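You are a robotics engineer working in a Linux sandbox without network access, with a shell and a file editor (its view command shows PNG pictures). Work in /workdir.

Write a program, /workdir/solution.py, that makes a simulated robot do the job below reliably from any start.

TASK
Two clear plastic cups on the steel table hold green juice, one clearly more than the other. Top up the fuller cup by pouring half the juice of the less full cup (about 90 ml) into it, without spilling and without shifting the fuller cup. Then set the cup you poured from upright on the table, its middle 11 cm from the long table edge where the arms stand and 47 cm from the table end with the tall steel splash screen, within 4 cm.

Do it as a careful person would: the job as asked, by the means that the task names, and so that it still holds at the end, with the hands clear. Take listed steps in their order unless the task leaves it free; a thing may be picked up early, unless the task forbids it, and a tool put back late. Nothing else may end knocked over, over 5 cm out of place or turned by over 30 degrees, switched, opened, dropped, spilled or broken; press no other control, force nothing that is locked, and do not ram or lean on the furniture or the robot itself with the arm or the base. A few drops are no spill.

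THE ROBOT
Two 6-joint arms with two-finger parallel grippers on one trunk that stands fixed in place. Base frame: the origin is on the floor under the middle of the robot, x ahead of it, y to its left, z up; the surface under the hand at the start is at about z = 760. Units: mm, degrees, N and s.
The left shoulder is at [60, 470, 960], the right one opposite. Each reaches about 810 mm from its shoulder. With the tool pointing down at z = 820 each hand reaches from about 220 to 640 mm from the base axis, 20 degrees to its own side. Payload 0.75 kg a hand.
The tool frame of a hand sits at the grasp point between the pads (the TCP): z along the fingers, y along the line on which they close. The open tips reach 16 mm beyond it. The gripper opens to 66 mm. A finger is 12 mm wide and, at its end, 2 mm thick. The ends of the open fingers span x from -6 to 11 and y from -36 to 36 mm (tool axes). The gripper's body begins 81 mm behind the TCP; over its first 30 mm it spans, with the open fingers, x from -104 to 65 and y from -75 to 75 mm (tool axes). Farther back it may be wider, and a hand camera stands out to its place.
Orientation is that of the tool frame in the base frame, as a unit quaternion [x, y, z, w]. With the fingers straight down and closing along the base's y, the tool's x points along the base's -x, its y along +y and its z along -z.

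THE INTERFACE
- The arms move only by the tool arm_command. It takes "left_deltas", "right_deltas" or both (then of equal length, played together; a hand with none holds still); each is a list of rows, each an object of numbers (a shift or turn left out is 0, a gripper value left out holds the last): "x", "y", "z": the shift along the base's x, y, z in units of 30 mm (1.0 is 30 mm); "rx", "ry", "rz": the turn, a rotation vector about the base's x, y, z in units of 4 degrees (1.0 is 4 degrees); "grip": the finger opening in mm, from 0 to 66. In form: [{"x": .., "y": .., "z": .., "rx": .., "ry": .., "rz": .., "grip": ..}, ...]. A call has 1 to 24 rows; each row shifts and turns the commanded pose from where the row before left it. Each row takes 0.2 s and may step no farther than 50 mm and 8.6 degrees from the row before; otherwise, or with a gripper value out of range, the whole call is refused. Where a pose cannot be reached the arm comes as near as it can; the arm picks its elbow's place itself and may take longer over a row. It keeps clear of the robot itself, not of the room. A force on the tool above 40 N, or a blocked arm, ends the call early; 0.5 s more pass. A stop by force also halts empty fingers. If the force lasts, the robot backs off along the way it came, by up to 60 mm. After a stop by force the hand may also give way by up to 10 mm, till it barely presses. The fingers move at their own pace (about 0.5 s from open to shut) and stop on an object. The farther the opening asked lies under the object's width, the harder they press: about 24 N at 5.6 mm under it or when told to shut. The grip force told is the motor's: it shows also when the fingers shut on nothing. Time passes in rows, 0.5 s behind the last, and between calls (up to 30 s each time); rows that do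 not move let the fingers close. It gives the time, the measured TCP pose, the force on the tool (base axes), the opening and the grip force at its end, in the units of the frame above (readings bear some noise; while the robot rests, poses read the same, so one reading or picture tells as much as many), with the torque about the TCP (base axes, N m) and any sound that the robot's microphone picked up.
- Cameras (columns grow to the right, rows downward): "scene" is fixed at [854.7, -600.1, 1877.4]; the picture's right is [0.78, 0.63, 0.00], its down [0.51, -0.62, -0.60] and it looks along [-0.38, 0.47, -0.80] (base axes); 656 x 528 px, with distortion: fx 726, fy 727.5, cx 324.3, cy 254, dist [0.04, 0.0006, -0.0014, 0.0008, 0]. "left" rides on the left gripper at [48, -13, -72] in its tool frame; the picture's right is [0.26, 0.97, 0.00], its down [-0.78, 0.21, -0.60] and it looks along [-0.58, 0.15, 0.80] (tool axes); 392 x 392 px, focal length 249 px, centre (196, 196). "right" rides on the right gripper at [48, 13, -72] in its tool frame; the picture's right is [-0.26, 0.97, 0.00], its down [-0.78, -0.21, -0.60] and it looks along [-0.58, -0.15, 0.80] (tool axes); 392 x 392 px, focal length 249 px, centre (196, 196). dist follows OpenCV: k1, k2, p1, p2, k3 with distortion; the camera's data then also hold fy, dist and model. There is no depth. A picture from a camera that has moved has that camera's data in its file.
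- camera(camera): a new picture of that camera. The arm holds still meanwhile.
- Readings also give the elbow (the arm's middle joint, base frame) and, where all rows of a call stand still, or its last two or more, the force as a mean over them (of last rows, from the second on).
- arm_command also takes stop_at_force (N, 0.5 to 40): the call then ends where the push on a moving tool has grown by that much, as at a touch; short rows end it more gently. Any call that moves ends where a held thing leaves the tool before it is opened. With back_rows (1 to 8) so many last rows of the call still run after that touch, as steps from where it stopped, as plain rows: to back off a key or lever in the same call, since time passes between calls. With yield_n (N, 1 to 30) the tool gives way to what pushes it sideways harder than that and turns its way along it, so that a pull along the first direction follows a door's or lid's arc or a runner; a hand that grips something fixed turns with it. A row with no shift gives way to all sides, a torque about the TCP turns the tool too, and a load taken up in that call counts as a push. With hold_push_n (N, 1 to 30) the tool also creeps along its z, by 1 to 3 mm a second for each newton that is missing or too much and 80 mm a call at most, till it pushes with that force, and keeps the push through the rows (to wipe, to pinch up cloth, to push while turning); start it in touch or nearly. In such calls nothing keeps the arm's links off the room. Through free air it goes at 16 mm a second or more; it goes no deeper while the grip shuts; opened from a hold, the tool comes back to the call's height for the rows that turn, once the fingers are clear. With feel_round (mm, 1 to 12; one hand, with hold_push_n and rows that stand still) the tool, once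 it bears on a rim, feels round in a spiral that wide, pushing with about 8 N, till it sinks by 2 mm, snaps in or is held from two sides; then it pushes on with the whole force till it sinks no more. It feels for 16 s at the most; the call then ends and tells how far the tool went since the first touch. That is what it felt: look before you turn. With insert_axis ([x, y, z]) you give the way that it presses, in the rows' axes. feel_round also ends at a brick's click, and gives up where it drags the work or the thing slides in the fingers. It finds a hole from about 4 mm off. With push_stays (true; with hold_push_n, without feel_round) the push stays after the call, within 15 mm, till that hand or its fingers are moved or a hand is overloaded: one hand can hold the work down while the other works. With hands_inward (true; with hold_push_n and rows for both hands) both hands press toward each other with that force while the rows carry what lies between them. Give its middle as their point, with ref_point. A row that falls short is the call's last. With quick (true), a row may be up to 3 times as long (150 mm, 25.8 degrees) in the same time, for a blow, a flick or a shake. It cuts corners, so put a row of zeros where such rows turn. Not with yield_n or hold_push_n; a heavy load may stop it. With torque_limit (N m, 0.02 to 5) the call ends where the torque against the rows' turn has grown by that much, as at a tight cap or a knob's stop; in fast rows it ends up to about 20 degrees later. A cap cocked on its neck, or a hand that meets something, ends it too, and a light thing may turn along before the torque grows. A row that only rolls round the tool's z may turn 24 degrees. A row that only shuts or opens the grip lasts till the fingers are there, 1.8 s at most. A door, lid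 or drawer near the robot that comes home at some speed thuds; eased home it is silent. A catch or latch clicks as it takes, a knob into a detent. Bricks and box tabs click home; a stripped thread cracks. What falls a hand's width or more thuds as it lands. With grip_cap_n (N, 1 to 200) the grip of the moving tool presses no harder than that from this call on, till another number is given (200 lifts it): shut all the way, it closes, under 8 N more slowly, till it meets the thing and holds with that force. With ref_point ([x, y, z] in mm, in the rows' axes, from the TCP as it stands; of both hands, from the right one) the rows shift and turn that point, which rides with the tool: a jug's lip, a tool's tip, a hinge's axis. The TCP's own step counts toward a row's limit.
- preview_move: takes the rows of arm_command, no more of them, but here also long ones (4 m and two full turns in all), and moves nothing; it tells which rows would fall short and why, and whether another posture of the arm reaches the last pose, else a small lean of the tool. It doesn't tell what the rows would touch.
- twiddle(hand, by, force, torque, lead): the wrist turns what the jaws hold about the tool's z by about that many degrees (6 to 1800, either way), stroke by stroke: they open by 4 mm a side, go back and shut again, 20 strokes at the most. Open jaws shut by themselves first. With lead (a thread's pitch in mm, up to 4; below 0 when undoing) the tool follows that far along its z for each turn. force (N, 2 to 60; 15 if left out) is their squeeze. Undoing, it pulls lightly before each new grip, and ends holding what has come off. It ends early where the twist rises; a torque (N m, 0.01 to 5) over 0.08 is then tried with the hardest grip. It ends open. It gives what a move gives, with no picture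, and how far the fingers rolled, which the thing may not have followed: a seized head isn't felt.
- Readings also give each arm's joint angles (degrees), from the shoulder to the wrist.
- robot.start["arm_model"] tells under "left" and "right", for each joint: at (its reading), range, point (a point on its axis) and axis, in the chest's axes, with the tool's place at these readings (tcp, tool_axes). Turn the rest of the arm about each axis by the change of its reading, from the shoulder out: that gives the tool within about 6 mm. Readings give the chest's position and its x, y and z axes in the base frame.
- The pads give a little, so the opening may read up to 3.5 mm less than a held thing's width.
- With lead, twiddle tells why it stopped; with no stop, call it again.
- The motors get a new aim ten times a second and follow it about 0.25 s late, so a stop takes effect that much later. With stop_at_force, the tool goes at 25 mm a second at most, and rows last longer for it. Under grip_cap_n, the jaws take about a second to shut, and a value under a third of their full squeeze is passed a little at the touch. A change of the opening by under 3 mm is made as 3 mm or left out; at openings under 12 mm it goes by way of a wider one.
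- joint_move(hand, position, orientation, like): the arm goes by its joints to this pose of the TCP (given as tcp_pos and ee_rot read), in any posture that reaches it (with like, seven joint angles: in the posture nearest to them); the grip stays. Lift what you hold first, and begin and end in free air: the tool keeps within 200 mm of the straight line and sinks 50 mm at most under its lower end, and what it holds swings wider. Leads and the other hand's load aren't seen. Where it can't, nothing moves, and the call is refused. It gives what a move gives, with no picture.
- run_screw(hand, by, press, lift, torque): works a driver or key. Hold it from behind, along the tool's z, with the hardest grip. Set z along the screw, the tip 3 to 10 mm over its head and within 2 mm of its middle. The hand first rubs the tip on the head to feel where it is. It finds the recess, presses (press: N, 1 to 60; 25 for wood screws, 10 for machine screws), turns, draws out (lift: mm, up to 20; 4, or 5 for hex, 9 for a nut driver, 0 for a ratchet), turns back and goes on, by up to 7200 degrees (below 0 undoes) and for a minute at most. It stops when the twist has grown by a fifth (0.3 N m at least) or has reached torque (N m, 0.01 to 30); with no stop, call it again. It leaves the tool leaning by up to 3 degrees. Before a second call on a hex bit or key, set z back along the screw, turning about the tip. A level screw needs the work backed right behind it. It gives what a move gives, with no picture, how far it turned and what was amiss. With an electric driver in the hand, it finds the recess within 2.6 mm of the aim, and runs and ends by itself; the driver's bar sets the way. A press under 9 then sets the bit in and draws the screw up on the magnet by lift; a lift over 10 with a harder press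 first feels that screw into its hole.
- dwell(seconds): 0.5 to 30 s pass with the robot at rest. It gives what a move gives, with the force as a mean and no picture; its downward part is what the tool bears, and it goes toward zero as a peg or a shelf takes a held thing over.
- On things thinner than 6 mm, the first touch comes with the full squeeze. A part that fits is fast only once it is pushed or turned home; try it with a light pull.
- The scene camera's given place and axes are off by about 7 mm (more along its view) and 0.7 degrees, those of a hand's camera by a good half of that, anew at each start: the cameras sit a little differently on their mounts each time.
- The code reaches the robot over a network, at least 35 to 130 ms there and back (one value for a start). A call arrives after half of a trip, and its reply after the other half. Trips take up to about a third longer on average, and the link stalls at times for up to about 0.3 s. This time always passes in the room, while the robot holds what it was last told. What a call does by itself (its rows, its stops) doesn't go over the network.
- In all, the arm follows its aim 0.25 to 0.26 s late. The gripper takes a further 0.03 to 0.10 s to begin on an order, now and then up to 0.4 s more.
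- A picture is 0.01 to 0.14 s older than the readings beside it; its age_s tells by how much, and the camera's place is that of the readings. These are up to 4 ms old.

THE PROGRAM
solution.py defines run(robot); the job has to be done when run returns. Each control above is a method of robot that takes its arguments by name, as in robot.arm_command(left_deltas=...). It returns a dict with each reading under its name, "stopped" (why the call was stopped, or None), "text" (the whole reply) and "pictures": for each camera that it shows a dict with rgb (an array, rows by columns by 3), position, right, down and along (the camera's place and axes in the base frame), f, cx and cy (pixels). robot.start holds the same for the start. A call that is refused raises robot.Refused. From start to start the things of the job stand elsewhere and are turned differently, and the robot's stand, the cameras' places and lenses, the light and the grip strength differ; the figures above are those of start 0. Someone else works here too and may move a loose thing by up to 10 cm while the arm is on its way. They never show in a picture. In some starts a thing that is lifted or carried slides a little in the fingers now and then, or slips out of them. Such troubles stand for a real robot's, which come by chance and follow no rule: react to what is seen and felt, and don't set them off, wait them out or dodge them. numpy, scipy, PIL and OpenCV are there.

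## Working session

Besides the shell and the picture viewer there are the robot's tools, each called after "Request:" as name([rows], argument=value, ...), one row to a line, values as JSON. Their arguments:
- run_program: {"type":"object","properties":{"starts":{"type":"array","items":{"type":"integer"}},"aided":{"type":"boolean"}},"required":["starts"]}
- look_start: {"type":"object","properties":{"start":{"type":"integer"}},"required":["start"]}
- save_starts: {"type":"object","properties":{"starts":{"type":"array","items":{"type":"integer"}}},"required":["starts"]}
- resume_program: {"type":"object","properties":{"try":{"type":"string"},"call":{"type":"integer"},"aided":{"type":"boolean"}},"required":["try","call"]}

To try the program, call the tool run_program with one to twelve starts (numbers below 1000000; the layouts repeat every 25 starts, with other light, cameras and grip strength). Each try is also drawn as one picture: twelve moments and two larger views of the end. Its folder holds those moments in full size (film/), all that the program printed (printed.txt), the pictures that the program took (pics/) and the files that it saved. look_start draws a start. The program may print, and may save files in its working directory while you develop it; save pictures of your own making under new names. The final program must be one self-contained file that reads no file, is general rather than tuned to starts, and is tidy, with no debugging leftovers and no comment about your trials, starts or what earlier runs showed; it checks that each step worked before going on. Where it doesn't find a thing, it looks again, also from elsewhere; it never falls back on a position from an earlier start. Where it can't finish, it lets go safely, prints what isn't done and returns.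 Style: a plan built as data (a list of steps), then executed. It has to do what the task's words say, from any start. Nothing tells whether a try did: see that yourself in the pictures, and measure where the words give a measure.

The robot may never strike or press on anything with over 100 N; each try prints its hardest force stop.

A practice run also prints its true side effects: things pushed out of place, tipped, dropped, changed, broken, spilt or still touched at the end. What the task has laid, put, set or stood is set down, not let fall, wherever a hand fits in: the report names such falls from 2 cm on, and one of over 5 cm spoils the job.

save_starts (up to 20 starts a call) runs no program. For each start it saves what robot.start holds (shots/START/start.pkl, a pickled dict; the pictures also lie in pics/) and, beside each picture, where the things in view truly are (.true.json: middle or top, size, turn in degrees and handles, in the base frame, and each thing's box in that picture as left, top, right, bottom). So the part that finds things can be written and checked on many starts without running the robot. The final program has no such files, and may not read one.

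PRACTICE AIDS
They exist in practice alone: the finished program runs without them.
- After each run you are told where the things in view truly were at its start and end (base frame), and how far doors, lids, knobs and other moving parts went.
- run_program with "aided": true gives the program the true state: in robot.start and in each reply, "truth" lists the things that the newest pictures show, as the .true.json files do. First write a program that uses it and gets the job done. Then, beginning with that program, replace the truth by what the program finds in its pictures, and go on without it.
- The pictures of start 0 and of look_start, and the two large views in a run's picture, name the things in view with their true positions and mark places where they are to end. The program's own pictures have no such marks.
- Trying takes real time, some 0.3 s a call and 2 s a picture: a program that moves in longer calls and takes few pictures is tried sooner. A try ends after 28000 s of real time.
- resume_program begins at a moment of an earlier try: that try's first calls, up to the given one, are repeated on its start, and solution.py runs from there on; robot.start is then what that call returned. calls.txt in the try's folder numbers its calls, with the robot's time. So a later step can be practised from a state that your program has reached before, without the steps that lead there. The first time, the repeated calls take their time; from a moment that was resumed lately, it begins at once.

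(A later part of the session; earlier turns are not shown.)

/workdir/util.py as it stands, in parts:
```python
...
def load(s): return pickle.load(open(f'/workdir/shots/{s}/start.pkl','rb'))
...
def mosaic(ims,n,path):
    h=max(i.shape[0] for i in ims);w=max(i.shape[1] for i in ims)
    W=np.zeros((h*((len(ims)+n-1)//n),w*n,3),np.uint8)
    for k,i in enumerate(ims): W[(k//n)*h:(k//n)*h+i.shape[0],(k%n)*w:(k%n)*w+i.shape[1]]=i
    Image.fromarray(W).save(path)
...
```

```bash
cd /workdir; cat src/e_kin.py src/f_room.py
```

```text
SIDES = ("left", "right")
SHOULDER = {"left": np.array([60.0, 470.0, 960.0]), "right": np.array([60.0, -470.0, 960.0])}
UPPER_ARM, FOREARM, HAND, ELBOW_OFFSET = 305.9, 300.0, 199.8, 11.31
JOINT_SIGNS = {"left": np.array([-1, 1, 1, -1, 1, -1]), "right": np.ones(6)}

# Balls that cover a hand: x, y, z in its tool frame, and radius.
HAND_BALLS = np.array([(2, y, z, r) for y, z, r in [(28, 6, 12), (34, -22, 17), (40, -54, 24), (50, -100, 33)]
                       for y in (-y, y)]
                      + [(0, 0, -105, 36), (46, 0, -84, 24), (-45, 0, -112, 26), (-80, 0, -104, 36),
                         (0, 0, -150, 44), (0, 0, -200, 50)], float)
FINGER_BALLS = 6


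def arm_pose(side, q):
    """Elbow, wrist, TCP and tool axes for joint angles q, or for rows of them."""
    q = np.asarray(q, float)
    base = rot("z", q[..., 0])
    elbow = SHOULDER[side] + UPPER_ARM * (base @ rot("y", q[..., 1] + ELBOW_OFFSET))[..., 2]
    forearm = base @ rot("y", q[..., 1] + q[..., 2])
    wrist = elbow + FOREARM * forearm[..., 2]
    tool = forearm @ rot("z", q[..., 3]) @ rot("y", q[..., 4]) @ rot("z", q[..., 5])
    return elbow, wrist, wrist + HAND * tool[..., 2], tool


def joints_for(side, tcp, tool):
    """Joint angles for a pose of the tool, or for rows of them. Out of reach, the elbow is straight."""
    x, y, z = np.moveaxis(tcp - HAND * tool[..., 2] - SHOULDER[side], -1, 0)
    cosine = np.clip((x * x + y * y + z * z - UPPER_ARM ** 2 - FOREARM ** 2) / (2 * UPPER_ARM * FOREARM), -1, 1)
    bend = np.arccos(cosine)
    lift = np.arctan2(np.hypot(x, y), z) - np.arctan2(FOREARM * np.sin(bend), UPPER_ARM + FOREARM * cosine)
    heading, lift, bend = np.degrees([np.arctan2(y, x), lift, bend])
    m = np.swapaxes(rot("z", heading) @ rot("y", lift + bend), -1, -2) @ tool
    wrist = np.degrees([np.arctan2(m[..., 1, 2], m[..., 0, 2]), np.arccos(np.clip(m[..., 2, 2], -1, 1)),
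                        np.arctan2(m[..., 2, 1], -m[..., 2, 0])])
    return np.stack([heading, lift - ELBOW_OFFSET, bend + ELBOW_OFFSET, *wrist], -1)


def joint_room(q):
    """How far the joints are from their limits and from stretched postures, weighed like millimetres."""
    _, shoulder, elbow, roll, pitch, spin = np.moveaxis(q, -1, 0)
    return np.min([3 * (70 - shoulder), 3 * (shoulder + 60), 2.5 * (elbow - 36), 3 * (150 - elbow),
                   3 * (165 - np.abs(roll)), 2.5 * (pitch - 15), 5 * (124 - pitch), 3 * (171 - np.abs(spin))], 0)


def arm_balls(side, q):
    """Centres and radii of balls that cover the arm, the fingers' first."""
    elbow, wrist, tcp, tool = arm_pose(side, q)
    hand = tcp[..., None, :] + HAND_BALLS[:, :3] @ np.swapaxes(tool, -1, -2)
    links = [elbow + share * (end - elbow) for end, shares in ((wrist, (0, 0.2, 0.4, 0.6, 0.8)), (SHOULDER[side], (0.3, 0.6)))
             for share in shares]
    return np.concatenate([hand, np.stack(links, -2)], -2), np.r_[HAND_BALLS[:, 3], [45.0] * len(links)]


def camera_mount(side):
    """Place and axes of a hand's camera in its tool frame."""
    sign = 1 if side == "left" else -1
    axes = np.array([[0.26 * sign, 0.97, 0], [-0.78, 0.21 * sign, -0.6], [-0.58, 0.15 * sign, 0.8]]).T
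    return np.array([48.0, -13.0 * sign, -72.0]), Rotation.from_matrix(axes).as_matrix()


def between(a, b, count):
    return np.linspace(np.asarray(a, float), np.asarray(b, float), count)


class Arm:
    """One arm. Its joint angles are true ones: the readings plus the offsets found by calibration."""

    def __init__(self, robot, side):
        self.robot, self.side, self.reading = robot, side, robot.start
        self.offsets = np.zeros(6)
        self.resync()

    def __getitem__(self, name):
        return self.reading[f"{self.side}_{name}"]

    @property
    def read_joints(self):
        return np.delete(self["joint angles"], 2) * JOINT_SIGNS[self.side]

    @property
    def joints(self):
        return self.read_joints + self.offsets

    @property
    def pose(self):
        return arm_pose(self.side, self.joints)[2:]

    def resync(self):
        """Take the commanded pose to be the one that leaves the arm at rest where it is."""
        self.trim, self.lean = np.zeros(6), np.zeros(6)
        self.aim = arm_pose(self.side, self.command_for(self.read_joints))[2:]

    def command_for(self, q):
        """What to command so that the soft joints, with their sag and friction, get to the readings q."""
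        reach = (306 * np.sin(np.radians(q[1] + ELBOW_OFFSET)) + 200 * np.sin(np.radians(q[1] + q[2]))) / 400
        sag = np.array([0, -1.5 * reach, -0.25, 0, 0, 0])
        friction = np.array([0.18, 0.25 + 0.9 * abs(reach), 0.48, 0.2, 0.27, 0.24])
        return q + sag + self.trim + friction * self.lean

    def send(self, rows, **options):
        self.reading = self.robot.arm_command(**{f"{self.side}_deltas": rows}, **options)
        if self.reading["stopped"]:
            self.resync()
            raise Stopped(f"the {self.side} arm was stopped: {self.reading['stopped']}")

    def grip(self, opening):
        self.send([{"grip": float(opening)}, {}])

    def play(self, path, rest=0):
        """One row for each posture of the path, then rows of rest."""
        rows, at = [], self.read_joints
        for q in np.asarray(path) - self.offsets:
            moves = np.abs(q - at) > np.where((q - at) * self.lean < 0, [0.2, 0.3, 0.3, 0.4, 0.4, 0.4], 0.05)
            self.lean = np.where(moves, np.sign(q - at), self.lean)
            at = np.where(moves, q, at)
            tcp, tool = arm_pose(self.side, self.command_for(at))[2:]
            shift, turn = tcp - self.aim[0], turn_of(tool @ self.aim[1].T)
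            parts = 1 + int(max(np.linalg.norm(shift) / 48, np.linalg.norm(turn) / 8.3))
            steps = np.r_[shift / 30, turn / 4] / parts
            rows += [dict(zip(("x", "y", "z", "rx", "ry", "rz"), map(float, steps)))] * parts
            self.aim = tcp, tool
        rows += [{}] * rest
        for chunk in np.array_split(np.arange(len(rows)), 1 + (len(rows) - 1) // 24):
            self.send([rows[k] for k in chunk])
        return at - self.read_joints

    def follow(self, path, pace=(28.0, 5.0), within=None, rest=0):
        """Go along a dense path of postures, at most so many mm and degrees a row, easing in and out.

        With within (mm), go on correcting till the tool is that near the path's end.
        """
        path = np.vstack([self.joints, path])
        _, _, tcp, tool = arm_pose(self.side, path)
        turns = np.linalg.norm(turn_of(tool[1:] @ np.swapaxes(tool[:-1], 1, 2)), axis=1)
        cost = np.max([np.linalg.norm(np.diff(tcp, axis=0), axis=1) / pace[0], turns / pace[1],
                       np.abs(np.diff(path, axis=0)).max(1) / (1.6 * pace[1])], 0)
        done = np.r_[0, np.cumsum(cost + 1e-9)]
        count = int(np.ceil(done[-1] + min(2.0, done[-1])))
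        speeds = np.minimum(np.minimum(np.arange(count) + 1, count - np.arange(count)), 3)
        marks = np.cumsum(speeds) / speeds.sum() * done[-1]
        short = self.play(np.stack([np.interp(marks, done, column) for column in path.T], 1), rest)
        for _ in range(5):
            self.trim = np.clip(self.trim + 0.9 * np.clip(short, -0.8, 0.8), -2, 2)
            now, axes = self.pose
            miss = np.linalg.norm(now - tcp[-1]), np.linalg.norm(turn_of(axes @ tool[-1].T))
            if within is None or (miss[0] < within and miss[1] < 0.4 * within):
                break
            short = self.play(path[-1:])

    def straight(self, tcp, tool):
        """The postures along a straight line from here to a pose."""
        start, axes = self.pose
        shares = np.linspace(0, 1, 13)[1:, None]
        tools = Rotation.from_rotvec(np.radians(shares * turn_of(tool @ axes.T))).as_matrix() @ axes
        return joints_for(self.side, start + shares * (tcp - start), tools)


# What stands round the work place. Each is a rectangle, grown by a radius, with the height of its top:
# x from, x to, y from, y to, radius, top. x runs from the table's near edge, y from its end with the screen.
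FIXTURES = np.array([
    (200, 370, -280, -266, 78, 955),      # juicer
    (315, 315, -273, -273, 38, 995),      # its chute
    (228, 250, -352, -195, 8, 940),       # its latches
    (120, 200, -305, -240, 5, 845),       # its pulp box
    (435, 435, -626, -626, 50, 980),      # stack of cups
    (473, 473, -488, -488, 36, 912),      # pusher
    (567, 567, -742, -742, 65, 1000),     # straws
    (335, 345, -905, -868, 85, 995),      # jug
    (132, 132, -838, -838, 92, 830),      # cloth
    (0, 300, -1300, -1060, 10, 1230),     # sealer
    (0, 620, -12, 30, 5, 1310),           # splash screen
], float)
STAND = np.array([(-200, 200, -580, 580, 0, 862)], float)
CUP_BALLS = np.array([(0, 0, z, r) for z, r in [(24, 34), (52, 37), (78, 41), (98, 46)]], float)


def cup_block(place):
    return np.array([(place[0], place[0], place[1], place[1], 48, TABLE_Z + CUP_H)])


def clearance(points, blocks):
    """Distance of each point from the nearest of the blocks."""
    p = points[..., None, :]
    dx = np.maximum(np.maximum(blocks[:, 0] - p[..., 0], p[..., 0] - blocks[:, 1]), 0)
    dy = np.maximum(np.maximum(blocks[:, 2] - p[..., 1], p[..., 1] - blocks[:, 3]), 0)
    aside, above = np.hypot(dx, dy) - blocks[:, 4], p[..., 2] - blocks[:, 5]
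    return np.where((aside > 0) & (above > 0), np.hypot(aside, above), np.maximum(aside, above)).min(-1)


def ball_gap(a, b):
    """Least distance from a set of balls, or from each of several, to another set."""
    centres, radii = b[0].reshape(-1, 3), np.broadcast_to(b[1], b[0].shape[:-1]).ravel()
    gaps = (cdist(a[0].reshape(-1, 3), centres) - radii).min(1).reshape(a[0].shape[:-1])
    return (gaps - a[1]).min(-1)


def arm_room(side, q, blocks, cups=(), others=None):
    """How much room the arm has in each posture: to its limits, the table, blocks, cups and other balls."""
    centres, radii = arm_balls(side, q)
    every = np.vstack([blocks] + [cup_block(place) for place in cups])
    gaps = np.minimum(clearance(centres, every), centres[..., 2] - TABLE_Z) - radii
    room = np.minimum(joint_room(q), gaps.min(-1))
    return room if others is None else np.minimum(room, ball_gap((centres, radii), others) - 15)


class Hold:
    """The pose of the tool in the frame of the cup it holds. The pinch is at -x, the pouring lip at +x."""

    def __init__(self, side, position, axes):
        self.side, self.position, self.axes = side, position, axes

    @classmethod
    def pinch(cls, side, flip, pitch):
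        """Fingers astride the wall, leaning along it by pitch."""
        axes = rot("y", -7.0) @ rot("z", 90 * flip) @ np.diag([1.0, -1.0, -1.0]) @ rot("y", -pitch)
        return cls(side, np.array([-43.5, 5 * np.sign(axes[1, 2]), CUP_H - 14]), axes)

    def tool(self, foot, axes):
        return foot + axes @ self.position, axes @ self.axes

    def cup(self, tcp, tool):
        axes = tool @ self.axes.T
        return tcp - axes @ self.position, axes

    def joints(self, foot, axes):
        return joints_for(self.side, *self.tool(foot, axes))

    def balls(self, foot, axes):
        """Balls that cover the arm and the cup."""
        centres, radii = arm_balls(self.side, self.joints(foot, axes))
        cup = foot[..., None, :] + CUP_BALLS[:, :3] @ np.swapaxes(axes, -1, -2)
        return np.concatenate([centres, cup], -2), np.r_[radii, CUP_BALLS[:, 3]]

    def room(self, foot, axes, blocks, other_cup, pouring=False):
        """Room for the arm and the cup. While pouring, the cup itself keeps its own distance to the other."""
        cup = foot[..., None, :] + CUP_BALLS[:, :3] @ np.swapaxes(axes, -1, -2)
        near = blocks if pouring else np.vstack([blocks, cup_block(other_cup)])
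        gaps = (clearance(cup, near) - CUP_BALLS[:, 3]).min(-1) + 10
        return np.minimum(gaps, arm_room(self.side, self.joints(foot, axes), blocks, [other_cup]))


def standing(place, heading, height=0.0):
    """Foot and axes of an upright cup, for one heading or several."""
    axes = rot("z", heading)
    return np.broadcast_to([place[0], place[1], TABLE_Z + height], axes.shape[:-1]), axes


def pouring(target, heading, tilt, height=45.0):
    """Foot and axes of the cup that pours into the one at target. Upright, its foot is at height."""
    heading, tilt = np.broadcast_arrays(heading, tilt)
    back = np.interp(tilt, [0, 45], [85, 17])
    over = np.interp(tilt, [0, 45, 55, 70, 85], [height, 46, 36, 25, 20])
    axes = rot("z", heading) @ rot("y", tilt)
    lip = np.array([target[0], target[1], TABLE_Z + CUP_H]) + over[..., None] * UP - back[..., None] * rot("z", heading)[..., 0]
    return lip - axes @ LIP, axes


LIP = np.array([46.0, 0.0, CUP_H])
HEIGHTS = (45.0, 165.0)


def carrying(start, start_heading, end, end_heading, height):
    """Feet and axes along a level way from one place and heading to another."""
    turn = (end_heading - start_heading + 180) % 360 - 180
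    feet = between([*start[:2], TABLE_Z + height], [*end[:2], TABLE_Z + height], 14)
    return feet, rot("z", start_heading + np.linspace(0, turn, 14))


def plan_pour(hold, start, heading, target, goal, blocks, enough=42.0):
    """Best headings for the pour and the set-down and heights for the two carries, with their least room."""
    headings = np.arange(-180.0, 180.0, 15.0)
    tilts = np.array([0, 20, 45, 58, 70, 80.0])[:, None]
    at_goal = hold.room(*standing(goal, headings), blocks, target)
    best = (-np.inf, -np.inf, None)

    def carry_room(a, a_heading, b, b_heading, height):
        return hold.room(*carrying(a, a_heading, b, b_heading, height), blocks, target).min()

    def cost(a_heading, b_heading, height):
        return 0.03 * abs((a_heading - b_heading + 180) % 360 - 180) + 0.05 * (height - HEIGHTS[0])

    tilt_room = {h: hold.room(*pouring(target, headings, tilts, h), blocks, target, True).min(0) for h in HEIGHTS}
    for k in np.argsort(-tilt_room[HEIGHTS[0]])[:6]:
        pour = headings[k]
        if tilt_room[HEIGHTS[0]][k] < max(best[0], 0):
            break
        beside = pouring(target, pour, 0.0)[0]
        there = [(min(tilt_room[h][k], carry_room(start, heading, beside, pour, h), enough), cost(heading, pour, h), h)
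                 for h in HEIGHTS]
        back = [(min(tilt_room[h][k], at_goal[j], carry_room(beside, pour, goal, headings[j], h), enough),
                 cost(pour, headings[j], h), h, headings[j]) for j in np.argsort(-at_goal)[:6] for h in HEIGHTS]
        there, back = (max(ways, key=lambda way: way[0] - way[1]) for ways in (there, back))
        room = min(there[0], back[0])
        merit = room - there[1] - back[1]
        if merit > best[0]:
            best = merit, room, {"pour": pour, "height": there[2], "back_height": back[2], "rest": back[3]}
    return best


def plan_grasps(source, target, goal, blocks):
    """Ways to do the whole job, the best first: merit, least room, hold, heading of the grasp and the rest."""
    headings = np.arange(-180.0, 180.0, 15.0)
    plans = []
    for side, flip, pitch in product(SIDES, (1, -1), (32, 42, 50)):
        hold = Hold.pinch(side, flip, pitch)
        tcp, tool = hold.tool(*standing(source, headings))
        room = np.min([hold.room(*standing(source, headings), blocks, target),
                       arm_room(side, joints_for(side, tcp - 90 * tool[..., 2], tool), blocks, [target])], 0)
        for k in np.argsort(-room)[:5]:
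            if room[k] > 5:
                merit, least, rest = plan_pour(hold, source, headings[k], target, goal, blocks)
                if rest:
                    plans.append((merit - max(0, least - room[k]), min(least, room[k]), hold, headings[k], rest))
    return sorted(plans, key=lambda plan: -plan[0])


NO_BALLS = np.zeros((0, 3)), np.zeros(0)
UNSURVEYED = np.array([(240, 1000, -900, 900, 0, 900), (370, 1000, 100, 900, 0, 1000), (470, 1000, -900, 900, 0, 1000),
                       (240, 1000, 450, 900, 0, 1310), (240, 1000, -900, -400, 0, 1230)], float)
```

```bash
cd /workdir; cat src/g_sight.py src/i_job.py dev_tail.py e3.py util.py dbg.py
```

```text
def juice_volume(level, tilt=0.0):
    """Millilitres under a surface that meets the cup's axis at level, with the cup at this tilt."""
    z = np.linspace(0.25, CUP_H - 0.25, 250)
    radius = JUICE_R + TAPER * z
    chord = np.clip((z - level) / max(np.tan(np.radians(tilt)), 0.005) / radius, -1, 1)
    return float(np.sum(radius ** 2 * (np.arccos(chord) - chord * np.sqrt(1 - chord ** 2)))) * 0.5 / 1000


def brim_level(tilt):
    return CUP_H - (JUICE_R + TAPER * CUP_H) * np.tan(np.radians(tilt))


def level_for(volume, tilt=0.0):
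    return min(brentq(lambda level: juice_volume(level, tilt) - volume, -900, 900), brim_level(tilt))


def brim_tilt(volume):
    """The tilt at which this much juice just reaches the lip."""
    return brentq(lambda tilt: juice_volume(brim_level(tilt), tilt) - volume, 0, 88)


class Shot(View):
    """A view whose camera's pose can be corrected: by six joint offsets, a turn and a shift on its mount."""

    def __init__(self, camera, picture, joints, errors):
        super().__init__(picture)
        self.camera, self.joints, self.told = camera, joints, (self.origin, self.axes)
        self.correct(errors)

    def corrected(self, errors):
        origin, axes = self.told
        if self.joints is not None:
            (tcp, true_tcp), (tool, true_tool) = arm_pose(self.camera, [self.joints, self.joints + errors[:6]])[2:]
            change = true_tool @ tool.T
            origin, axes = true_tcp + change @ (origin - tcp), change @ axes
        return origin + axes @ errors[9:], axes @ turned(errors[6:9])

    def correct(self, errors):
        self.origin, self.axes = self.corrected(errors)


class Calibration:
    """Errors of the arms and cameras, from the rule that cups stand upright and still on the table."""

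    SPREAD = {"hand": np.repeat([0.5, 1.9, 0.35, 2.5], 3), "scene": np.r_[np.ones(6), np.repeat(0.5, 3), 5, 5, 9]}

    def __init__(self):
        self.errors = {camera: np.zeros(12) for camera in SIDES + ("scene",)}
        self.places, self.sightings = [], []

    def new_place(self, place):
        self.places.append(np.array(place[:2], float))
        return len(self.places) - 1

    def add(self, shot, cup, place_index):
        middle = (cup.foot + 90 * cup.axis - shot.origin) @ shot.axes
        self.sightings.append((shot, middle, cup.axis @ shot.axes, place_index, np.max(cup.doubt[3:5])))

    def solve(self):
        cameras = list(self.errors)
        spread = np.concatenate([self.SPREAD["scene" if camera == "scene" else "hand"] for camera in cameras])

        def misfit(x):
            errors, places = dict(zip(cameras, x[:36].reshape(3, 12))), x[36:].reshape(-1, 2)
            poses = {shot: shot.corrected(errors[shot.camera]) for shot in {sighting[0] for sighting in self.sightings}}
            parts = [x[:36] / spread, (places - self.places).ravel() / 200]
            for shot, middle, axis, index, doubt in self.sightings:
                origin, axes = poses[shot]
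                miss = origin + axes @ middle - [*places[index], TABLE_Z + 90]
                ray, distance = unit(axes @ middle), np.linalg.norm(middle)
                depth = miss @ ray
                parts += [(miss - depth * ray) / 1.5, [depth / (1 + distance / 110)], (axes @ axis)[:2] / np.radians(0.5 + doubt)]
            return np.concatenate(parts)

        x = least_squares(misfit, np.r_[np.concatenate(list(self.errors.values())), np.ravel(self.places)],
                          loss="soft_l1", f_scale=2.0, max_nfev=15).x
        self.errors = dict(zip(cameras, x[:36].reshape(3, 12)))
        self.places = list(x[36:].reshape(-1, 2))


def looking(side, eyes, target, row, picture_down=UP):
    """Postures that put the hand's camera at each eye, with the target in the picture's middle column at row."""
    ray = unit(target - eyes)
    right = unit(np.cross(picture_down, ray))
    camera = np.stack([right, np.cross(ray, right), ray], -1) @ rot("x", np.degrees(np.arctan((row - 196) / 249)))
    place, axes = camera_mount(side)
    tool = camera @ axes.T
    return joints_for(side, eyes - tool @ place, tool)


def in_sight(side, q, points, hiders):
    """For each posture and point: whether the hand's camera sees it, past its own fingers and the balls."""
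    _, _, tcp, tool = arm_pose(side, q)
    place, axes = camera_mount(side)
    eyes = tcp + tool @ place
    rays = points - eyes[:, None]
    local = rays @ (tool @ axes)
    u, v = np.moveaxis(196 + 249 * local[..., :2] / np.maximum(local[..., 2:], 1), -1, 0)
    u = u if side == "left" else 392 - u
    fingers = (v > 112) & (u < 130 - 0.55 * np.maximum(v - 150, 0)) | (u > 258) & (v > 150 + 0.3 * (u - 260))
    seen = (np.abs(u - 196) < 180) & (np.abs(v - 196) < 180) & ~fingers
    centres = hiders[0] - eyes[:, None]
    along = unit(rays) @ np.swapaxes(centres, 1, 2)
    across = np.sum(centres ** 2, -1)[:, None] - along ** 2
    return seen & ~np.any((across < hiders[1] ** 2) & (along > 0) & (along < np.linalg.norm(rays, axis=-1)[..., None]), -1)


def cup_marks(foot, axis, heights=(0, 60, CUP_H)):
    """Points round a cup, to judge a view by."""
    angle, height = grid(np.arange(8) * np.pi / 4, heights).T
    return Cup(foot, axis).points(WALL_R + TAPER * height, angle, height)


def join_balls(*sets):
    flat = [(centres.reshape(-1, 3), np.broadcast_to(radii, centres.shape[:-1]).ravel()) for centres, radii in sets]
    return np.concatenate([centres for centres, _ in flat]), np.concatenate([radii for _, radii in flat])


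def cup_balls(place):
    return CUP_BALLS[:, :3] + [place[0], place[1], TABLE_Z], CUP_BALLS[:, 3]


class Failed(Exception):
    """A step could not be done."""


class Stopped(Failed):
    """A move was cut short."""


class Known:
    """A cup that stands on the table: where it was last seen, and the levels of juice read in it."""

    def __init__(self, name, place, index, level):
        self.name, self.place, self.index, self.level = name, np.array(place[:2]), index, level


def other_side(side):
    return SIDES[1 - SIDES.index(side)]


class Cell:
    """The robot at its table: moving about safely, and looking."""

    def __init__(self, robot):
        self.robot = robot
        self.arms = {side: Arm(robot, side) for side in SIDES}
        self.calibration = Calibration()
        self.corner = None
        self.cups = []

    @property
    def blocks(self):
        if self.corner is None:
            return np.vstack([STAND, UNSURVEYED])
        return np.vstack([STAND, FIXTURES + np.r_[np.repeat(self.corner, 2), 0, 0]])

    def shot(self, camera, reply=None):
        picture = (reply or self.robot.camera(camera=camera))["pictures"][camera]
        joints = self.arms[camera].read_joints if camera in SIDES else None
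        return Shot(camera, picture, joints, self.calibration.errors[camera])

    def calibrate(self, shot=None, cups=()):
        """Update the calibration, and carry the cups seen in a shot along with its camera."""
        self.calibration.solve()
        for side, arm in self.arms.items():
            arm.offsets = self.calibration.errors[side][:6]
        if shot is None:
            return
        origin, axes = shot.origin, shot.axes
        shot.correct(self.calibration.errors[shot.camera])
        change = shot.axes @ axes.T
        for cup in cups:
            cup.foot, cup.axis, cup.axes = shot.origin + change @ (cup.foot - origin), change @ cup.axis, change @ cup.axes

    def others(self, side):
        """Balls of the other arm."""
        other = other_side(side)
        return arm_balls(other, self.arms[other].joints)

    def room(self, side, q, keep_clear=None):
        others = self.others(side) if keep_clear is None else join_balls(self.others(side), keep_clear)
        return arm_room(side, q, self.blocks, [cup.place for cup in self.cups], others)

    def route(self, side, end):
        """A free way for an empty hand to a posture, or None."""
        start = self.arms[side].joints
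        needed = min(self.room(side, np.array([start, end])).min() - 4, 22)

        def raised(q, by):
            return q + [0, -by, 0, 0, 0.5 * by * (q[4] < 100), 0]

        def tucked(q):
            return np.array([q[0], -8, 92, 0, 88, q[5]])

        stops = [[]] + [[raised(start, a), raised(end, b)] for a, b in ((0, 10), (10, 0), (10, 10), (20, 20), (32, 32))]
        stops += [[raised(start, a), tucked(start), tucked(end), raised(end, b)] for a, b in product((0, 15), repeat=2)]
        for way in stops:
            corners = [start, *way, end]
            path = np.vstack([between(a, b, 14) for a, b in zip(corners, corners[1:])])
            if self.room(side, path).min() >= needed:
                return path
        return None

    def go(self, side, postures, within=None):
        """Go to the first of the postures that has a free way."""
        for q in postures:
            path = self.route(side, q)
            if path is not None:
                self.arms[side].follow(path, within=within)
                return
        raise Failed(f"the {side} arm has no free way")

    def park(self, side, keep_clear=None):
        """Take an arm back over the stand."""
        headings = np.array([55, 40, 70, 25, 85, 10]) * JOINT_SIGNS[side][0]
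        postures = np.array([[heading, -18, 102, 0, 90, heading] for heading in headings], float)
        room = np.minimum(self.room(side, postures, keep_clear), 45)
        self.go(side, postures[np.argsort(-room, kind="stable")])

    def watch(self, side, scenes, keep_clear=None, unlike=None):
        """Bring a hand's camera to where it best sees the scenes, each being points, their weight and balls in the way."""
        points = np.vstack([scene[0] for scene in scenes])
        middle = (points.min(0) + points.max(0)) / 2
        heading, rise, distance, row = grid(np.arange(0, 360, 15.0), (14, 24, 34, 46, 60), (240, 300, 370, 450), (80, 150)).T
        eyes = middle + distance[:, None] * (rot("z", heading) @ rot("y", -rise))[..., 0]
        q = looking(side, eyes, middle, row)
        room = self.room(side, q, keep_clear)
        fit = room > 12
        if not fit.any():
            raise Failed(f"the {side} hand has no place to look from")
        q, eyes, room, rise, distance = q[fit], eyes[fit], room[fit], rise[fit], distance[fit]
        merit = sum(weight * in_sight(side, q, marks, hiders).mean(1) for marks, weight, hiders in scenes)
        merit /= sum(scene[1] for scene in scenes)
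        sight_lines = middle + np.linspace(0.2, 1, 8)[:, None, None] * (eyes - middle)
        merit -= 0.3 * (clearance(sight_lines, self.blocks).min(0) < 20)
        merit -= (distance - 240) / 1500 + np.abs(rise - 24) / 300 + np.maximum(32 - room, 0) / 100
        if unlike is not None:
            merit -= 0.6 * np.exp(-(cdist(eyes, unlike).min(1) / 90) ** 2)
        self.go(side, q[np.argsort(-merit)[:25]])

    def standing_scene(self, known, weight=1.0, hiders=None):
        balls = [cup_balls(cup.place) for cup in self.cups if cup is not known] + [hiders or NO_BALLS]
        return cup_marks([*known.place, TABLE_Z], UP), weight, join_balls(*balls)

    def spot(self, shot, known, span=22.0):
        """The cup near its known place in a shot, or None."""
        found = standing_cups(shot, known.place, (span, span), 3 if span < 50 else 6)
        rivals = [cup.place for cup in self.cups if cup is not known]
        found = [cup for cup in found if quality(cup) > 0.45 and cup.support[0] > 0.25
                 and all(np.linalg.norm(cup.mouth[:2] - place) > 60 for place in rivals)]
        return found[0] if found else None

    def note(self, shot, sightings, tolerance=9.0):
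        """Take in where cups were seen: (known cup, cup in the shot) pairs."""
        for known, cup in sightings:
            if np.linalg.norm((cup.foot + 90 * cup.axis)[:2] - self.calibration.places[known.index]) > tolerance:
                known.index = self.calibration.new_place(cup.foot)
            self.calibration.add(shot, cup, known.index)
        self.calibrate(shot, [cup for _, cup in sightings])
        for known, cup in sightings:
            known.place = (cup.foot + 90 * cup.axis)[:2]


import pickle as _pk, time as _tm
LOG=[]
class Spy:
    def __init__(s,r): s._r=r;s.start=r.start;s.Refused=r.Refused;s.truth=r.start.get('truth');s.t=0
    def camera(s,camera):
        r=s._r.camera(camera=camera);s.truth=r.get('truth');return r
    def arm_command(s,**k):
        r=s._r.arm_command(**k);s.t=r['t'];s.last=r
        f=max(np.linalg.norm(r[h+'_contact_force']) for h in SIDES);s.fmax=max(f,getattr(s,'fmax',0))
        if 'sound' in r['text'] : print('SOUND',[l for l in r['text'].split('\n') if 'sound' in l])
        return r
    def __getattr__(s,n):
        if n=='fmax': raise AttributeError
        return getattr(s._r,n)
def tcups(r): return [(t['centre'],t['tilt']) for t in (r.truth or []) if t['name']=='plastic cup'][:2]
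np.set_printoptions(precision=1,suppress=True,linewidth=170)
def run(robot):
    robot=Spy(robot);c=Cell(robot)
    def shot(cam,tag):
        s=c.shot(cam);LOG.append((tag,cam,dict(rgb=s.rgb.astype(np.uint8),position=s.origin,right=s.axes[:,0],down=s.axes[:,1],along=s.axes[:,2],f=s.focal[0],fy=s.focal[1],cx=s.centre[0]+.5,cy=s.centre[1]+.5,dist=s.dist),tcups(robot),robot.t));return s
    try:
        T=np.array([t for t in robot.start['truth'] if t['name']=='steel table'][0]['top'][:2])
        (a,_),(b,_)=tcups(robot)
        A=Known('A',a,c.calibration.new_place(a),52);B=Known('B',b,c.calibration.new_place(b),74);c.cups=[A,B]
        for cam in('scene','left','right'):
            s=c.shot(cam,robot.start);seen=[(k,c.spot(s,k,40)) for k in c.cups];c.note(s,[x for x in seen if x[1]],60)
        q=looking('left',np.array([T[0]-310-60,300,1150.]),np.array([T[0]-310+70,560,760.]),80,np.array([1.,0,0]));print(q,c.room('left',q))
        c.go('left',[q]);shot('left','corner')
        c.corner=T+[-310,540];goal=c.corner+[110,-470]
        for h in SIDES:
            c.park(other_side(h))
            c.watch(h,[c.standing_scene(k) for k in c.cups]);s=shot(h,'survey')
            seen=[(k,c.spot(s,k,40)) for k in c.cups];c.note(s,[x for x in seen if x[1]],40)
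            print(h,[(k.place,f.foot[2],quality(f),f.level) for k,f in seen if f],tcups(robot))
        print(c.calibration.errors)
        m,r,hold,y,rest=plan_grasps(A.place,B.place,goal,c.blocks)[0];h=hold.side;o=other_side(h);arm=c.arms[h];print(h,m,r,y,rest)
        way=[hold.balls(*standing(A.place,y)),hold.balls(*pouring(B.place,rest['pour'],np.array([0,25,50,78.]),rest['height']))]
        c.park(o,join_balls(*way))
        tcp,tool=hold.tool(*standing(A.place,y))
        c.go(h,[joints_for(h,tcp-90*tool[:,2],tool)],within=4)
        for back in(90,45):
            s=shot(h,'pre');f=c.spot(s,A)
            print('pre',f and (f.foot,f.axis*57,quality(f),f.level),tcups(robot)[:1])
            if f: c.note(s,[(A,f)]);foot=f.mouth-CUP_H*UP
            tcp,tool=hold.tool(foot,rot('z',y))
            if back==90: arm.grip(46)
            arm.follow(arm.straight(tcp-(back-45)*tool[:,2],tool),(12,3),2.0);print('at',arm.pose[0]-(tcp-(back-45)*tool[:,2]),robot.t)
        arm.grip(0);print('gap',arm['finger_gap'],arm['grasp_force']);shot(h,'shut');print(tcups(robot))
        arm.follow(hold.joints(*standing(foot,y,rest['height']))[None],(10,3),4);shot(h,'lift');print(tcups(robot),arm['finger_gap'])
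        arm.follow(hold.joints(*carrying(foot,y,pouring(B.place,rest['pour'],0.)[0],rest['pour'],rest['height'])),(14,4),4)
        scenes=[]
        for t in(50,72.):
            ft,ax=pouring(B.place,rest['pour'],t);bl=hold.balls(ft,ax)
            scenes+=[c.standing_scene(B,1.5,(bl[0],bl[1]-6)),(cup_marks(ft,ax[:,2]),1,join_balls((bl[0][FINGER_BALLS:-4],bl[1][FINGER_BALLS:-4]-6),cup_balls(B.place)))]
        c.cups=[B];scenes[0]=scenes[0]
        c.watch(o,scenes,way[1]);vol=juice_volume(52.5)
        print('brim',vol,brim_tilt(vol),brim_tilt(vol/2));first=True;now=0
        for t in[0,25,45,50,53,55,57,59,61,63,65,67,69,71,71,60,45,0]:
            ts=np.linspace(now,t,8);now=t
            arm.follow(hold.joints(*pouring(B.place,rest['pour'],ts,rest['height'])),(10,3 if t<50 else .7),3,rest=4)
            s=shot(o,'t%d'%t);f=c.spot(s,B)
            if first: c.note(s,[(B,f)]);first=False
            ft,ax=hold.cup(*arm.pose);tilt=angle_between(ax[:,2],UP)
            g=search_cups(s,Cup(ft,ax[:,2]),grid(*[np.arange(-12,13,3.)]*3),[level_for(vol,tilt)],3,UP)
            g=g[0] if g else None
            print('t',t,'%.1f'%robot.t,'true',tcups(robot)[0],'hold %.1f'%tilt,'B',f and '%.1f %.0fml q%.2f'%(f.level,juice_volume(f.level),quality(f)),
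              g and ('A tilt %.1f v %.0f q%.2f'%(angle_between(g.axis,UP),juice_volume(g.level,angle_between(g.axis,UP)),quality(g)),g.foot+62.5*g.axis,g.mouth-ft-125*ax[:,2]),arm['finger_gap'])
            if f: vol=min(juice_volume(52.5),juice_volume(52.5)+juice_volume(74.5)-juice_volume(f.level))
            if g and t in(0,25,45) and quality(g)>.5:
                tcp,tool=arm.pose;ax=aligning(ax[:,2],g.axis)@ax;hold=Hold(h,(tcp-g.foot)@ax,ax.T@tool)
        c.park(o,hold.balls(*standing(goal,rest['rest'],45)))
        arm.follow(hold.joints(*carrying(pouring(B.place,rest['pour'],0.)[0],rest['pour'],goal,rest['rest'],rest['height'])),(14,4),4)
        for z in(12,8,4,0,-4,-8):
            arm.follow(hold.joints(*standing(goal,rest['rest'],z))[None],(8,2));shot(h,'down')
            print(z,hold.cup(*arm.pose)[0],arm['contact_force'],[t['foot_top_z'] for t in robot.truth if t['name']=='plastic cup'][:1],tcups(robot)[:1],arm.trim)
        arm.grip(40);tcp,tool=arm.pose;arm.follow(arm.straight(tcp-80*tool[:,2],tool),(10,3));shot(h,'end');print(tcups(robot),goal,robot.fmax)
    finally: _pk.dump(LOG,open('log.pkl','wb'))
import pickle, json, numpy as np, cv2
from PIL import Image
def load(s): return pickle.load(open(f'/workdir/shots/{s}/start.pkl','rb'))
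def truth(s):
    out=[]
    for c in ['scene','left','right']:
        for th in json.load(open(f'/workdir/shots/{s}/pics/000_{c}.true.json'))['things']:
            if not any(o['name']==th['name'] and o.get('centre')==th.get('centre') for o in out): out.append(th)
    return out
def layout(s):
    T=truth(s); tab=[t for t in T if t['name']=='steel table'][0]['top']
    cups=[np.array(t['centre'][:2]) for t in T if t['name']=='plastic cup']
    return cups[0],cups[1],np.array(tab[:2])
def proj(p,X):
    X=np.atleast_2d(X)-np.asarray(p['position'])
    x=X@np.asarray(p['right']);y=X@np.asarray(p['down']);z=X@np.asarray(p['along'])
    x=x/z;y=y/z
    if 'dist' in p:
        k1,k2,p1,p2,k3=p['dist'];r2=x*x+y*y;g=1+k1*r2+k2*r2*r2+k3*r2**3
        x,y=x*g+2*p1*x*y+p2*(r2+2*x*x),y*g+p1*(r2+2*y*y)+2*p2*x*y
    return np.stack([p['f']*x+p['cx'],p.get('fy',p['f'])*y+p['cy']],1)
def mosaic(ims,n,path):
    h=max(i.shape[0] for i in ims);w=max(i.shape[1] for i in ims)
    W=np.zeros((h*((len(ims)+n-1)//n),w*n,3),np.uint8)
    for k,i in enumerate(ims): W[(k//n)*h:(k//n)*h+i.shape[0],(k%n)*w:(k%n)*w+i.shape[1]]=i
    Image.fromarray(W).save(path)
def ray(p,u):
    K=np.array([[p['f'],0,p['cx']],[0,p.get('fy',p['f']),p['cy']],[0,0,1]])
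    n=cv2.undistortPoints(np.array(u,float).reshape(-1,1,2),K,np.array(p.get('dist',np.zeros(5)),float)).reshape(-1,2)
    v=n[:,:1]*np.asarray(p['right'])+n[:,1:]*np.asarray(p['down'])+np.asarray(p['along'])
    return v/np.linalg.norm(v,axis=1,keepdims=True)
from util import *
import glob
def lib(*names):
    g={}
    for f in sorted(glob.glob('/workdir/src/*.py')):
        if not names or f.split('/')[-1][0] in names: exec(compile(open(f).read(),f,'exec'),g)
    return g
def draw(G,view,cups,size=320,up=None,text='',whole=False):
    if whole: lo=np.zeros(2);k=size/view.rgb.shape[0];sz=(int(view.rgb.shape[1]*k),size)
    else:
        P=np.vstack([view.project(c.points(50,np.linspace(0,6.3,12),z)) for c in cups for z in (0,125)])
        m=(P.min(0)+P.max(0))/2;w=np.ptp(P,axis=0).max()*1.1;k=size/w;lo=m-w/2;sz=(size,size)
    im=cv2.warpAffine(view.rgb.astype(np.uint8),np.array([[k,0,-lo[0]*k],[0,k,-lo[1]*k]]),sz,flags=cv2.INTER_CUBIC)
    for i,c in enumerate(cups):
        u=c.axis if up is None else up
        s=G['outline_samples'](c,view,u);px=(view.project(G['outline_points'](c,u,*s))-lo)*k
        for j,(p,kd) in enumerate(zip(px,s[0])):
            if j%2==0: cv2.circle(im,tuple(int(v) for v in np.round(p*4)),4,[(255,0,0),(255,0,255),(255,128,0),(0,0,255),(0,90,255)][kd],-1,cv2.LINE_AA,2)
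    for i,t in enumerate(text.split('\n')):
        cv2.putText(im,t,(2,12+13*i),0,.4,(0,0,0),3);cv2.putText(im,t,(2,12+13*i),0,.4,(255,255,0),1)
    return im
np.set_printoptions(precision=2,suppress=True,linewidth=170)
```

```bash
cd /workdir; ls runs/006_start2; cat runs/006_start2/printed.txt | cut -c1-260; python3 -c "
from util import *
L=pickle.load(open('runs/006_start2/log.pkl','rb'))
print([(l[0],l[1]) for l in L])
ims=[l[2]['rgb'] for l in L if l[0] in ('corner','survey','pre','shut','lift','t0','t45','t63','t71')]
mosaic(ims,4,'pics/m.png')
"
```

```text
calls.txt
film
film.png
log.pkl
pics
printed.txt
solution.py
[-54.8 -11.9 103.2  24.  113.3 -34. ] 53.30037815679333
left [(array([358.9,  93.6]), np.float64(760.2671484585414), np.float64(0.774463950683463), 52.989095981607406), (array([ 400.9, -124.8]), np.float64(759.8374252740441), np.float64(0.8729334250144485), 73.7026282860964)] [([363.0, 90.0, 823.0], 0), ([402.0, -1
right [(array([359.5,  87.8]), np.float64(760.9355584984855), np.float64(0.9390873015873017), 51.779647183837426), (array([ 399.2, -132.9]), np.float64(761.400124742521), np.float64(0.8182478632478634), 74.46375449880713)] [([363.0, 90.0, 823.0], 0), ([402.0, 
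{'left': array([-0.3,  0.2, -0.2,  1.7,  1.4,  2.3, -0. ,  0.2,  0.2,  0.6,  0.1,  2.5]), 'right': array([ 0.4,  0.1,  0. , -1. , -0. ,  0.4,  0.1,  0.3,  0.2,  1.2, -0.4,  4.5]), 'scene': array([ 0. ,  0. , -0. ,  0. ,  0. ,  0. ,  0.1, -0.2, -0.1, -1. ,  2.5
right 38.48710143113005 38.93710143113005 -30.0 {'pour': np.float64(-45.0), 'height': 45.0, 'back_height': 45.0, 'rest': np.float64(-45.0)}
pre (array([361.2,  86.1, 758.3]), array([ 0. ,  0.6, 57. ]), np.float64(0.6229677243327395), 52.61304746401259) [([363.0, 90.0, 823.0], 0)]
at [1.2 1.1 1.1] 32.4
pre None [([363.0, 90.0, 823.0], 0)]
at [ 1.1 -0.9  0.5] 34.7
gap 5.2 32.5
[([362.0, 94.0, 823.0], 1), ([402.0, -130.0, 823.0], 0)]
[([355.0, 94.0, 866.0], 4), ([402.0, -130.0, 823.0], 0)] 4.9
brim 171.31219320437842 60.994140936961095 69.51113607725313
t 0 52.1 true ([304.0, -34.0, 865.0], 3) hold 0.5 B 73.9 262ml q0.95 ('A tilt 3.1 v 171 q0.85', array([303.7, -31. , 864.5]), array([ 0.1,  5.6, -3.3])) 4.9
t 25 56.8 true ([319.0, -47.0, 892.0], 25) hold 25.0 B 74.0 262ml q0.95 ('A tilt 25.0 v 169 q0.74', array([317.6, -43.9, 891.7]), array([-1.3,  1.3, -1.1])) 4.9
t 45 61.0 true ([335.0, -64.0, 920.0], 45) hold 44.8 B 74.1 262ml q0.92 ('A tilt 44.7 v 169 q0.78', array([332.7, -60.9, 919.6]), array([-2.7, -1. , -1.1])) 4.9
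t 50 66.4 true ([336.0, -62.0, 921.0], 50) hold 50.0 B 74.0 262ml q0.90 ('A tilt 50.1 v 168 q0.84', array([333.9, -60.1, 920.1]), array([ 0.7, -0.8, -1.7])) 4.9
t 53 69.7 true ([336.0, -62.0, 922.0], 53) hold 52.8 B 74.1 262ml q0.91 ('A tilt 52.7 v 160 q0.69', array([333.7, -60.5, 921.2]), array([ 0.7, -0.6, -1.8])) 4.9
t 55 72.6 true ([335.0, -63.0, 921.0], 55) hold 55.1 B 74.0 262ml q0.90 ('A tilt 55.0 v 162 q0.78', array([333.2, -61.6, 920.3]), array([ 0.7, -0.6, -1.3])) 4.9
t 57 75.6 true ([336.0, -62.0, 923.0], 57) hold 56.8 B 74.0 262ml q0.91 ('A tilt 57.0 v 160 q0.77', array([333.6, -61.8, 922.3]), array([ 0.3, -1.8, -1.7])) 4.9
t 59 78.7 true ([335.0, -61.0, 924.0], 59) hold 59.0 B 74.1 262ml q0.91 ('A tilt 59.1 v 159 q0.75', array([333.3, -61.2, 923.6]), array([ 0.4, -2. , -2.3])) 4.9
t 61 81.8 true ([337.0, -62.0, 927.0], 61) hold 61.0 B 74.1 262ml q0.88 ('A tilt 61.2 v 156 q0.74', array([334.8, -62.5, 925.7]), array([ 0.3, -2.4, -2.5])) 4.9
t 63 84.7 true ([336.0, -63.0, 926.0], 63) hold 62.9 B 75.3 268ml q0.81 ('A tilt 63.0 v 151 q0.76', array([333.5, -63. , 925. ]), array([ 0.3, -2.2, -2.8])) 4.9
t 65 87.7 true ([336.0, -63.0, 926.0], 65) hold 65.1 B 78.0 280ml q0.84 ('A tilt 65.2 v 138 q0.72', array([334.3, -63.6, 925.3]), array([ 0.1, -1.7, -2.9])) 4.9
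t 67 90.8 true ([336.0, -62.0, 928.0], 67) hold 66.8 B 81.9 299ml q0.86 ('A tilt 66.7 v 118 q0.76', array([334.2, -62.9, 927.6]), array([-0.1, -2.2, -2.3])) 4.9
t 69 93.9 true ([338.0, -63.0, 930.0], 69) hold 69.1 B 86.8 322ml q0.84 ('A tilt 69.2 v 97 q0.80', array([335.6, -63.5, 929.1]), array([-0.2, -2.7, -3.6])) 4.9
t 71 97.1 true ([338.0, -65.0, 931.0], 71) hold 71.1 B 90.0 338ml q0.85 ('A tilt 71.1 v 79 q0.79', array([335.8, -65.4, 929.9]), array([-0.2, -2.3, -2.9])) 4.9
t 71 99.3 true ([338.0, -65.0, 931.0], 71) hold 71.1 B 91.4 346ml q0.86 ('A tilt 71.0 v 71 q0.83', array([335.7, -65.7, 929.7]), array([-0.2, -2.6, -3. ])) 4.5
t 60 105.6 true ([336.0, -63.0, 922.0], 60) hold 60.0 B 91.1 344ml q0.91 ('A tilt 60.1 v 73 q0.71', array([333.5, -63.2, 921.6]), array([ 0.6, -2.9, -2.5])) 4.5
t 45 109.1 true ([338.0, -62.0, 921.0], 45) hold 45.1 B 91.2 344ml q0.86 ('A tilt 44.7 v 86 q0.77', array([336.7, -59.5, 920.4]), array([ 0.7, -0.2, -0.4])) 4.5
t 0 115.2 true ([310.0, -35.0, 872.0], 1) hold 0.3 B 91.2 344ml q0.94 ('A tilt 0.6 v 89 q0.85', array([309.4, -32.2, 872.4]), array([2.2, 1.4, 3.3])) 4.5
12 [361.7  68.6 771.8] [0.3, 0.4, 4.0] [[772.0, 898.0]] [([362.0, 66.0, 835.0], 0)] [ 0.1 -0.5  0.  -0.1 -0.3 -0.4]
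8 [362.4  69.4 768.8] [1.1, 2.5, 4.7] [[769.0, 895.0]] [([362.0, 66.0, 832.0], 0)] [ 0.1 -0.6  0.2  0.  -0.5 -0.3]
4 [362.2  69.3 765.4] [0.5, 2.9, 4.8] [[765.0, 892.0]] [([362.0, 66.0, 829.0], 0)] [ 0.1 -0.5  0.3  0.1 -0.5 -0.4]
0 [362.2  69.9 760.5] [-0.2, 2.3, 4.0] [[760.0, 886.0]] [([362.0, 66.0, 823.0], 0)] [ 0.1 -0.5  0.4  0.3 -0.5 -0.5]
-4 [362.   71.1 758.5] [3.1, 11.6, 9.7] [[760.0, 886.0]] [([362.0, 67.0, 823.0], 0)] [ 0.  -0.4  0.4  0.4 -0.3 -0.1]
-8 [362.3  71.8 759.2] [3.5, 13.4, 16.0] [[760.0, 886.0]] [([362.0, 68.0, 823.0], 1)] [-0.1  0.2  0.3  0.7 -0.2  0.2]
[([363.0, 68.0, 823.0], 0), ([402.0, -130.0, 823.0], 0)] [360.  70.] 24.500204080782673
[('corner', 'left'), ('survey', 'left'), ('survey', 'right'), ('pre', 'right'), ('pre', 'right'), ('shut', 'right'), ('lift', 'right'), ('t0', 'left'), ('t25', 'left'), ('t45', 'left'), ('t50', 'left'), ('t53', 'left'), ('t55', 'left'), ('t57', 'left'), ('t59', 'left'), ('t61', 'left'), ('t63', 'left'), ('t65', 'left'), ('t67', 'left'), ('t69', 'left'), ('t71', 'left'), ('t71', 'left'), ('t60', 'left'), ('t45', 'left'), ('t0', 'left'), ('down', 'right'), ('down', 'right'), ('down', 'right'), ('down', 'right'), ('down', 'right'), ('down', 'right'), ('end', 'right')]
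```

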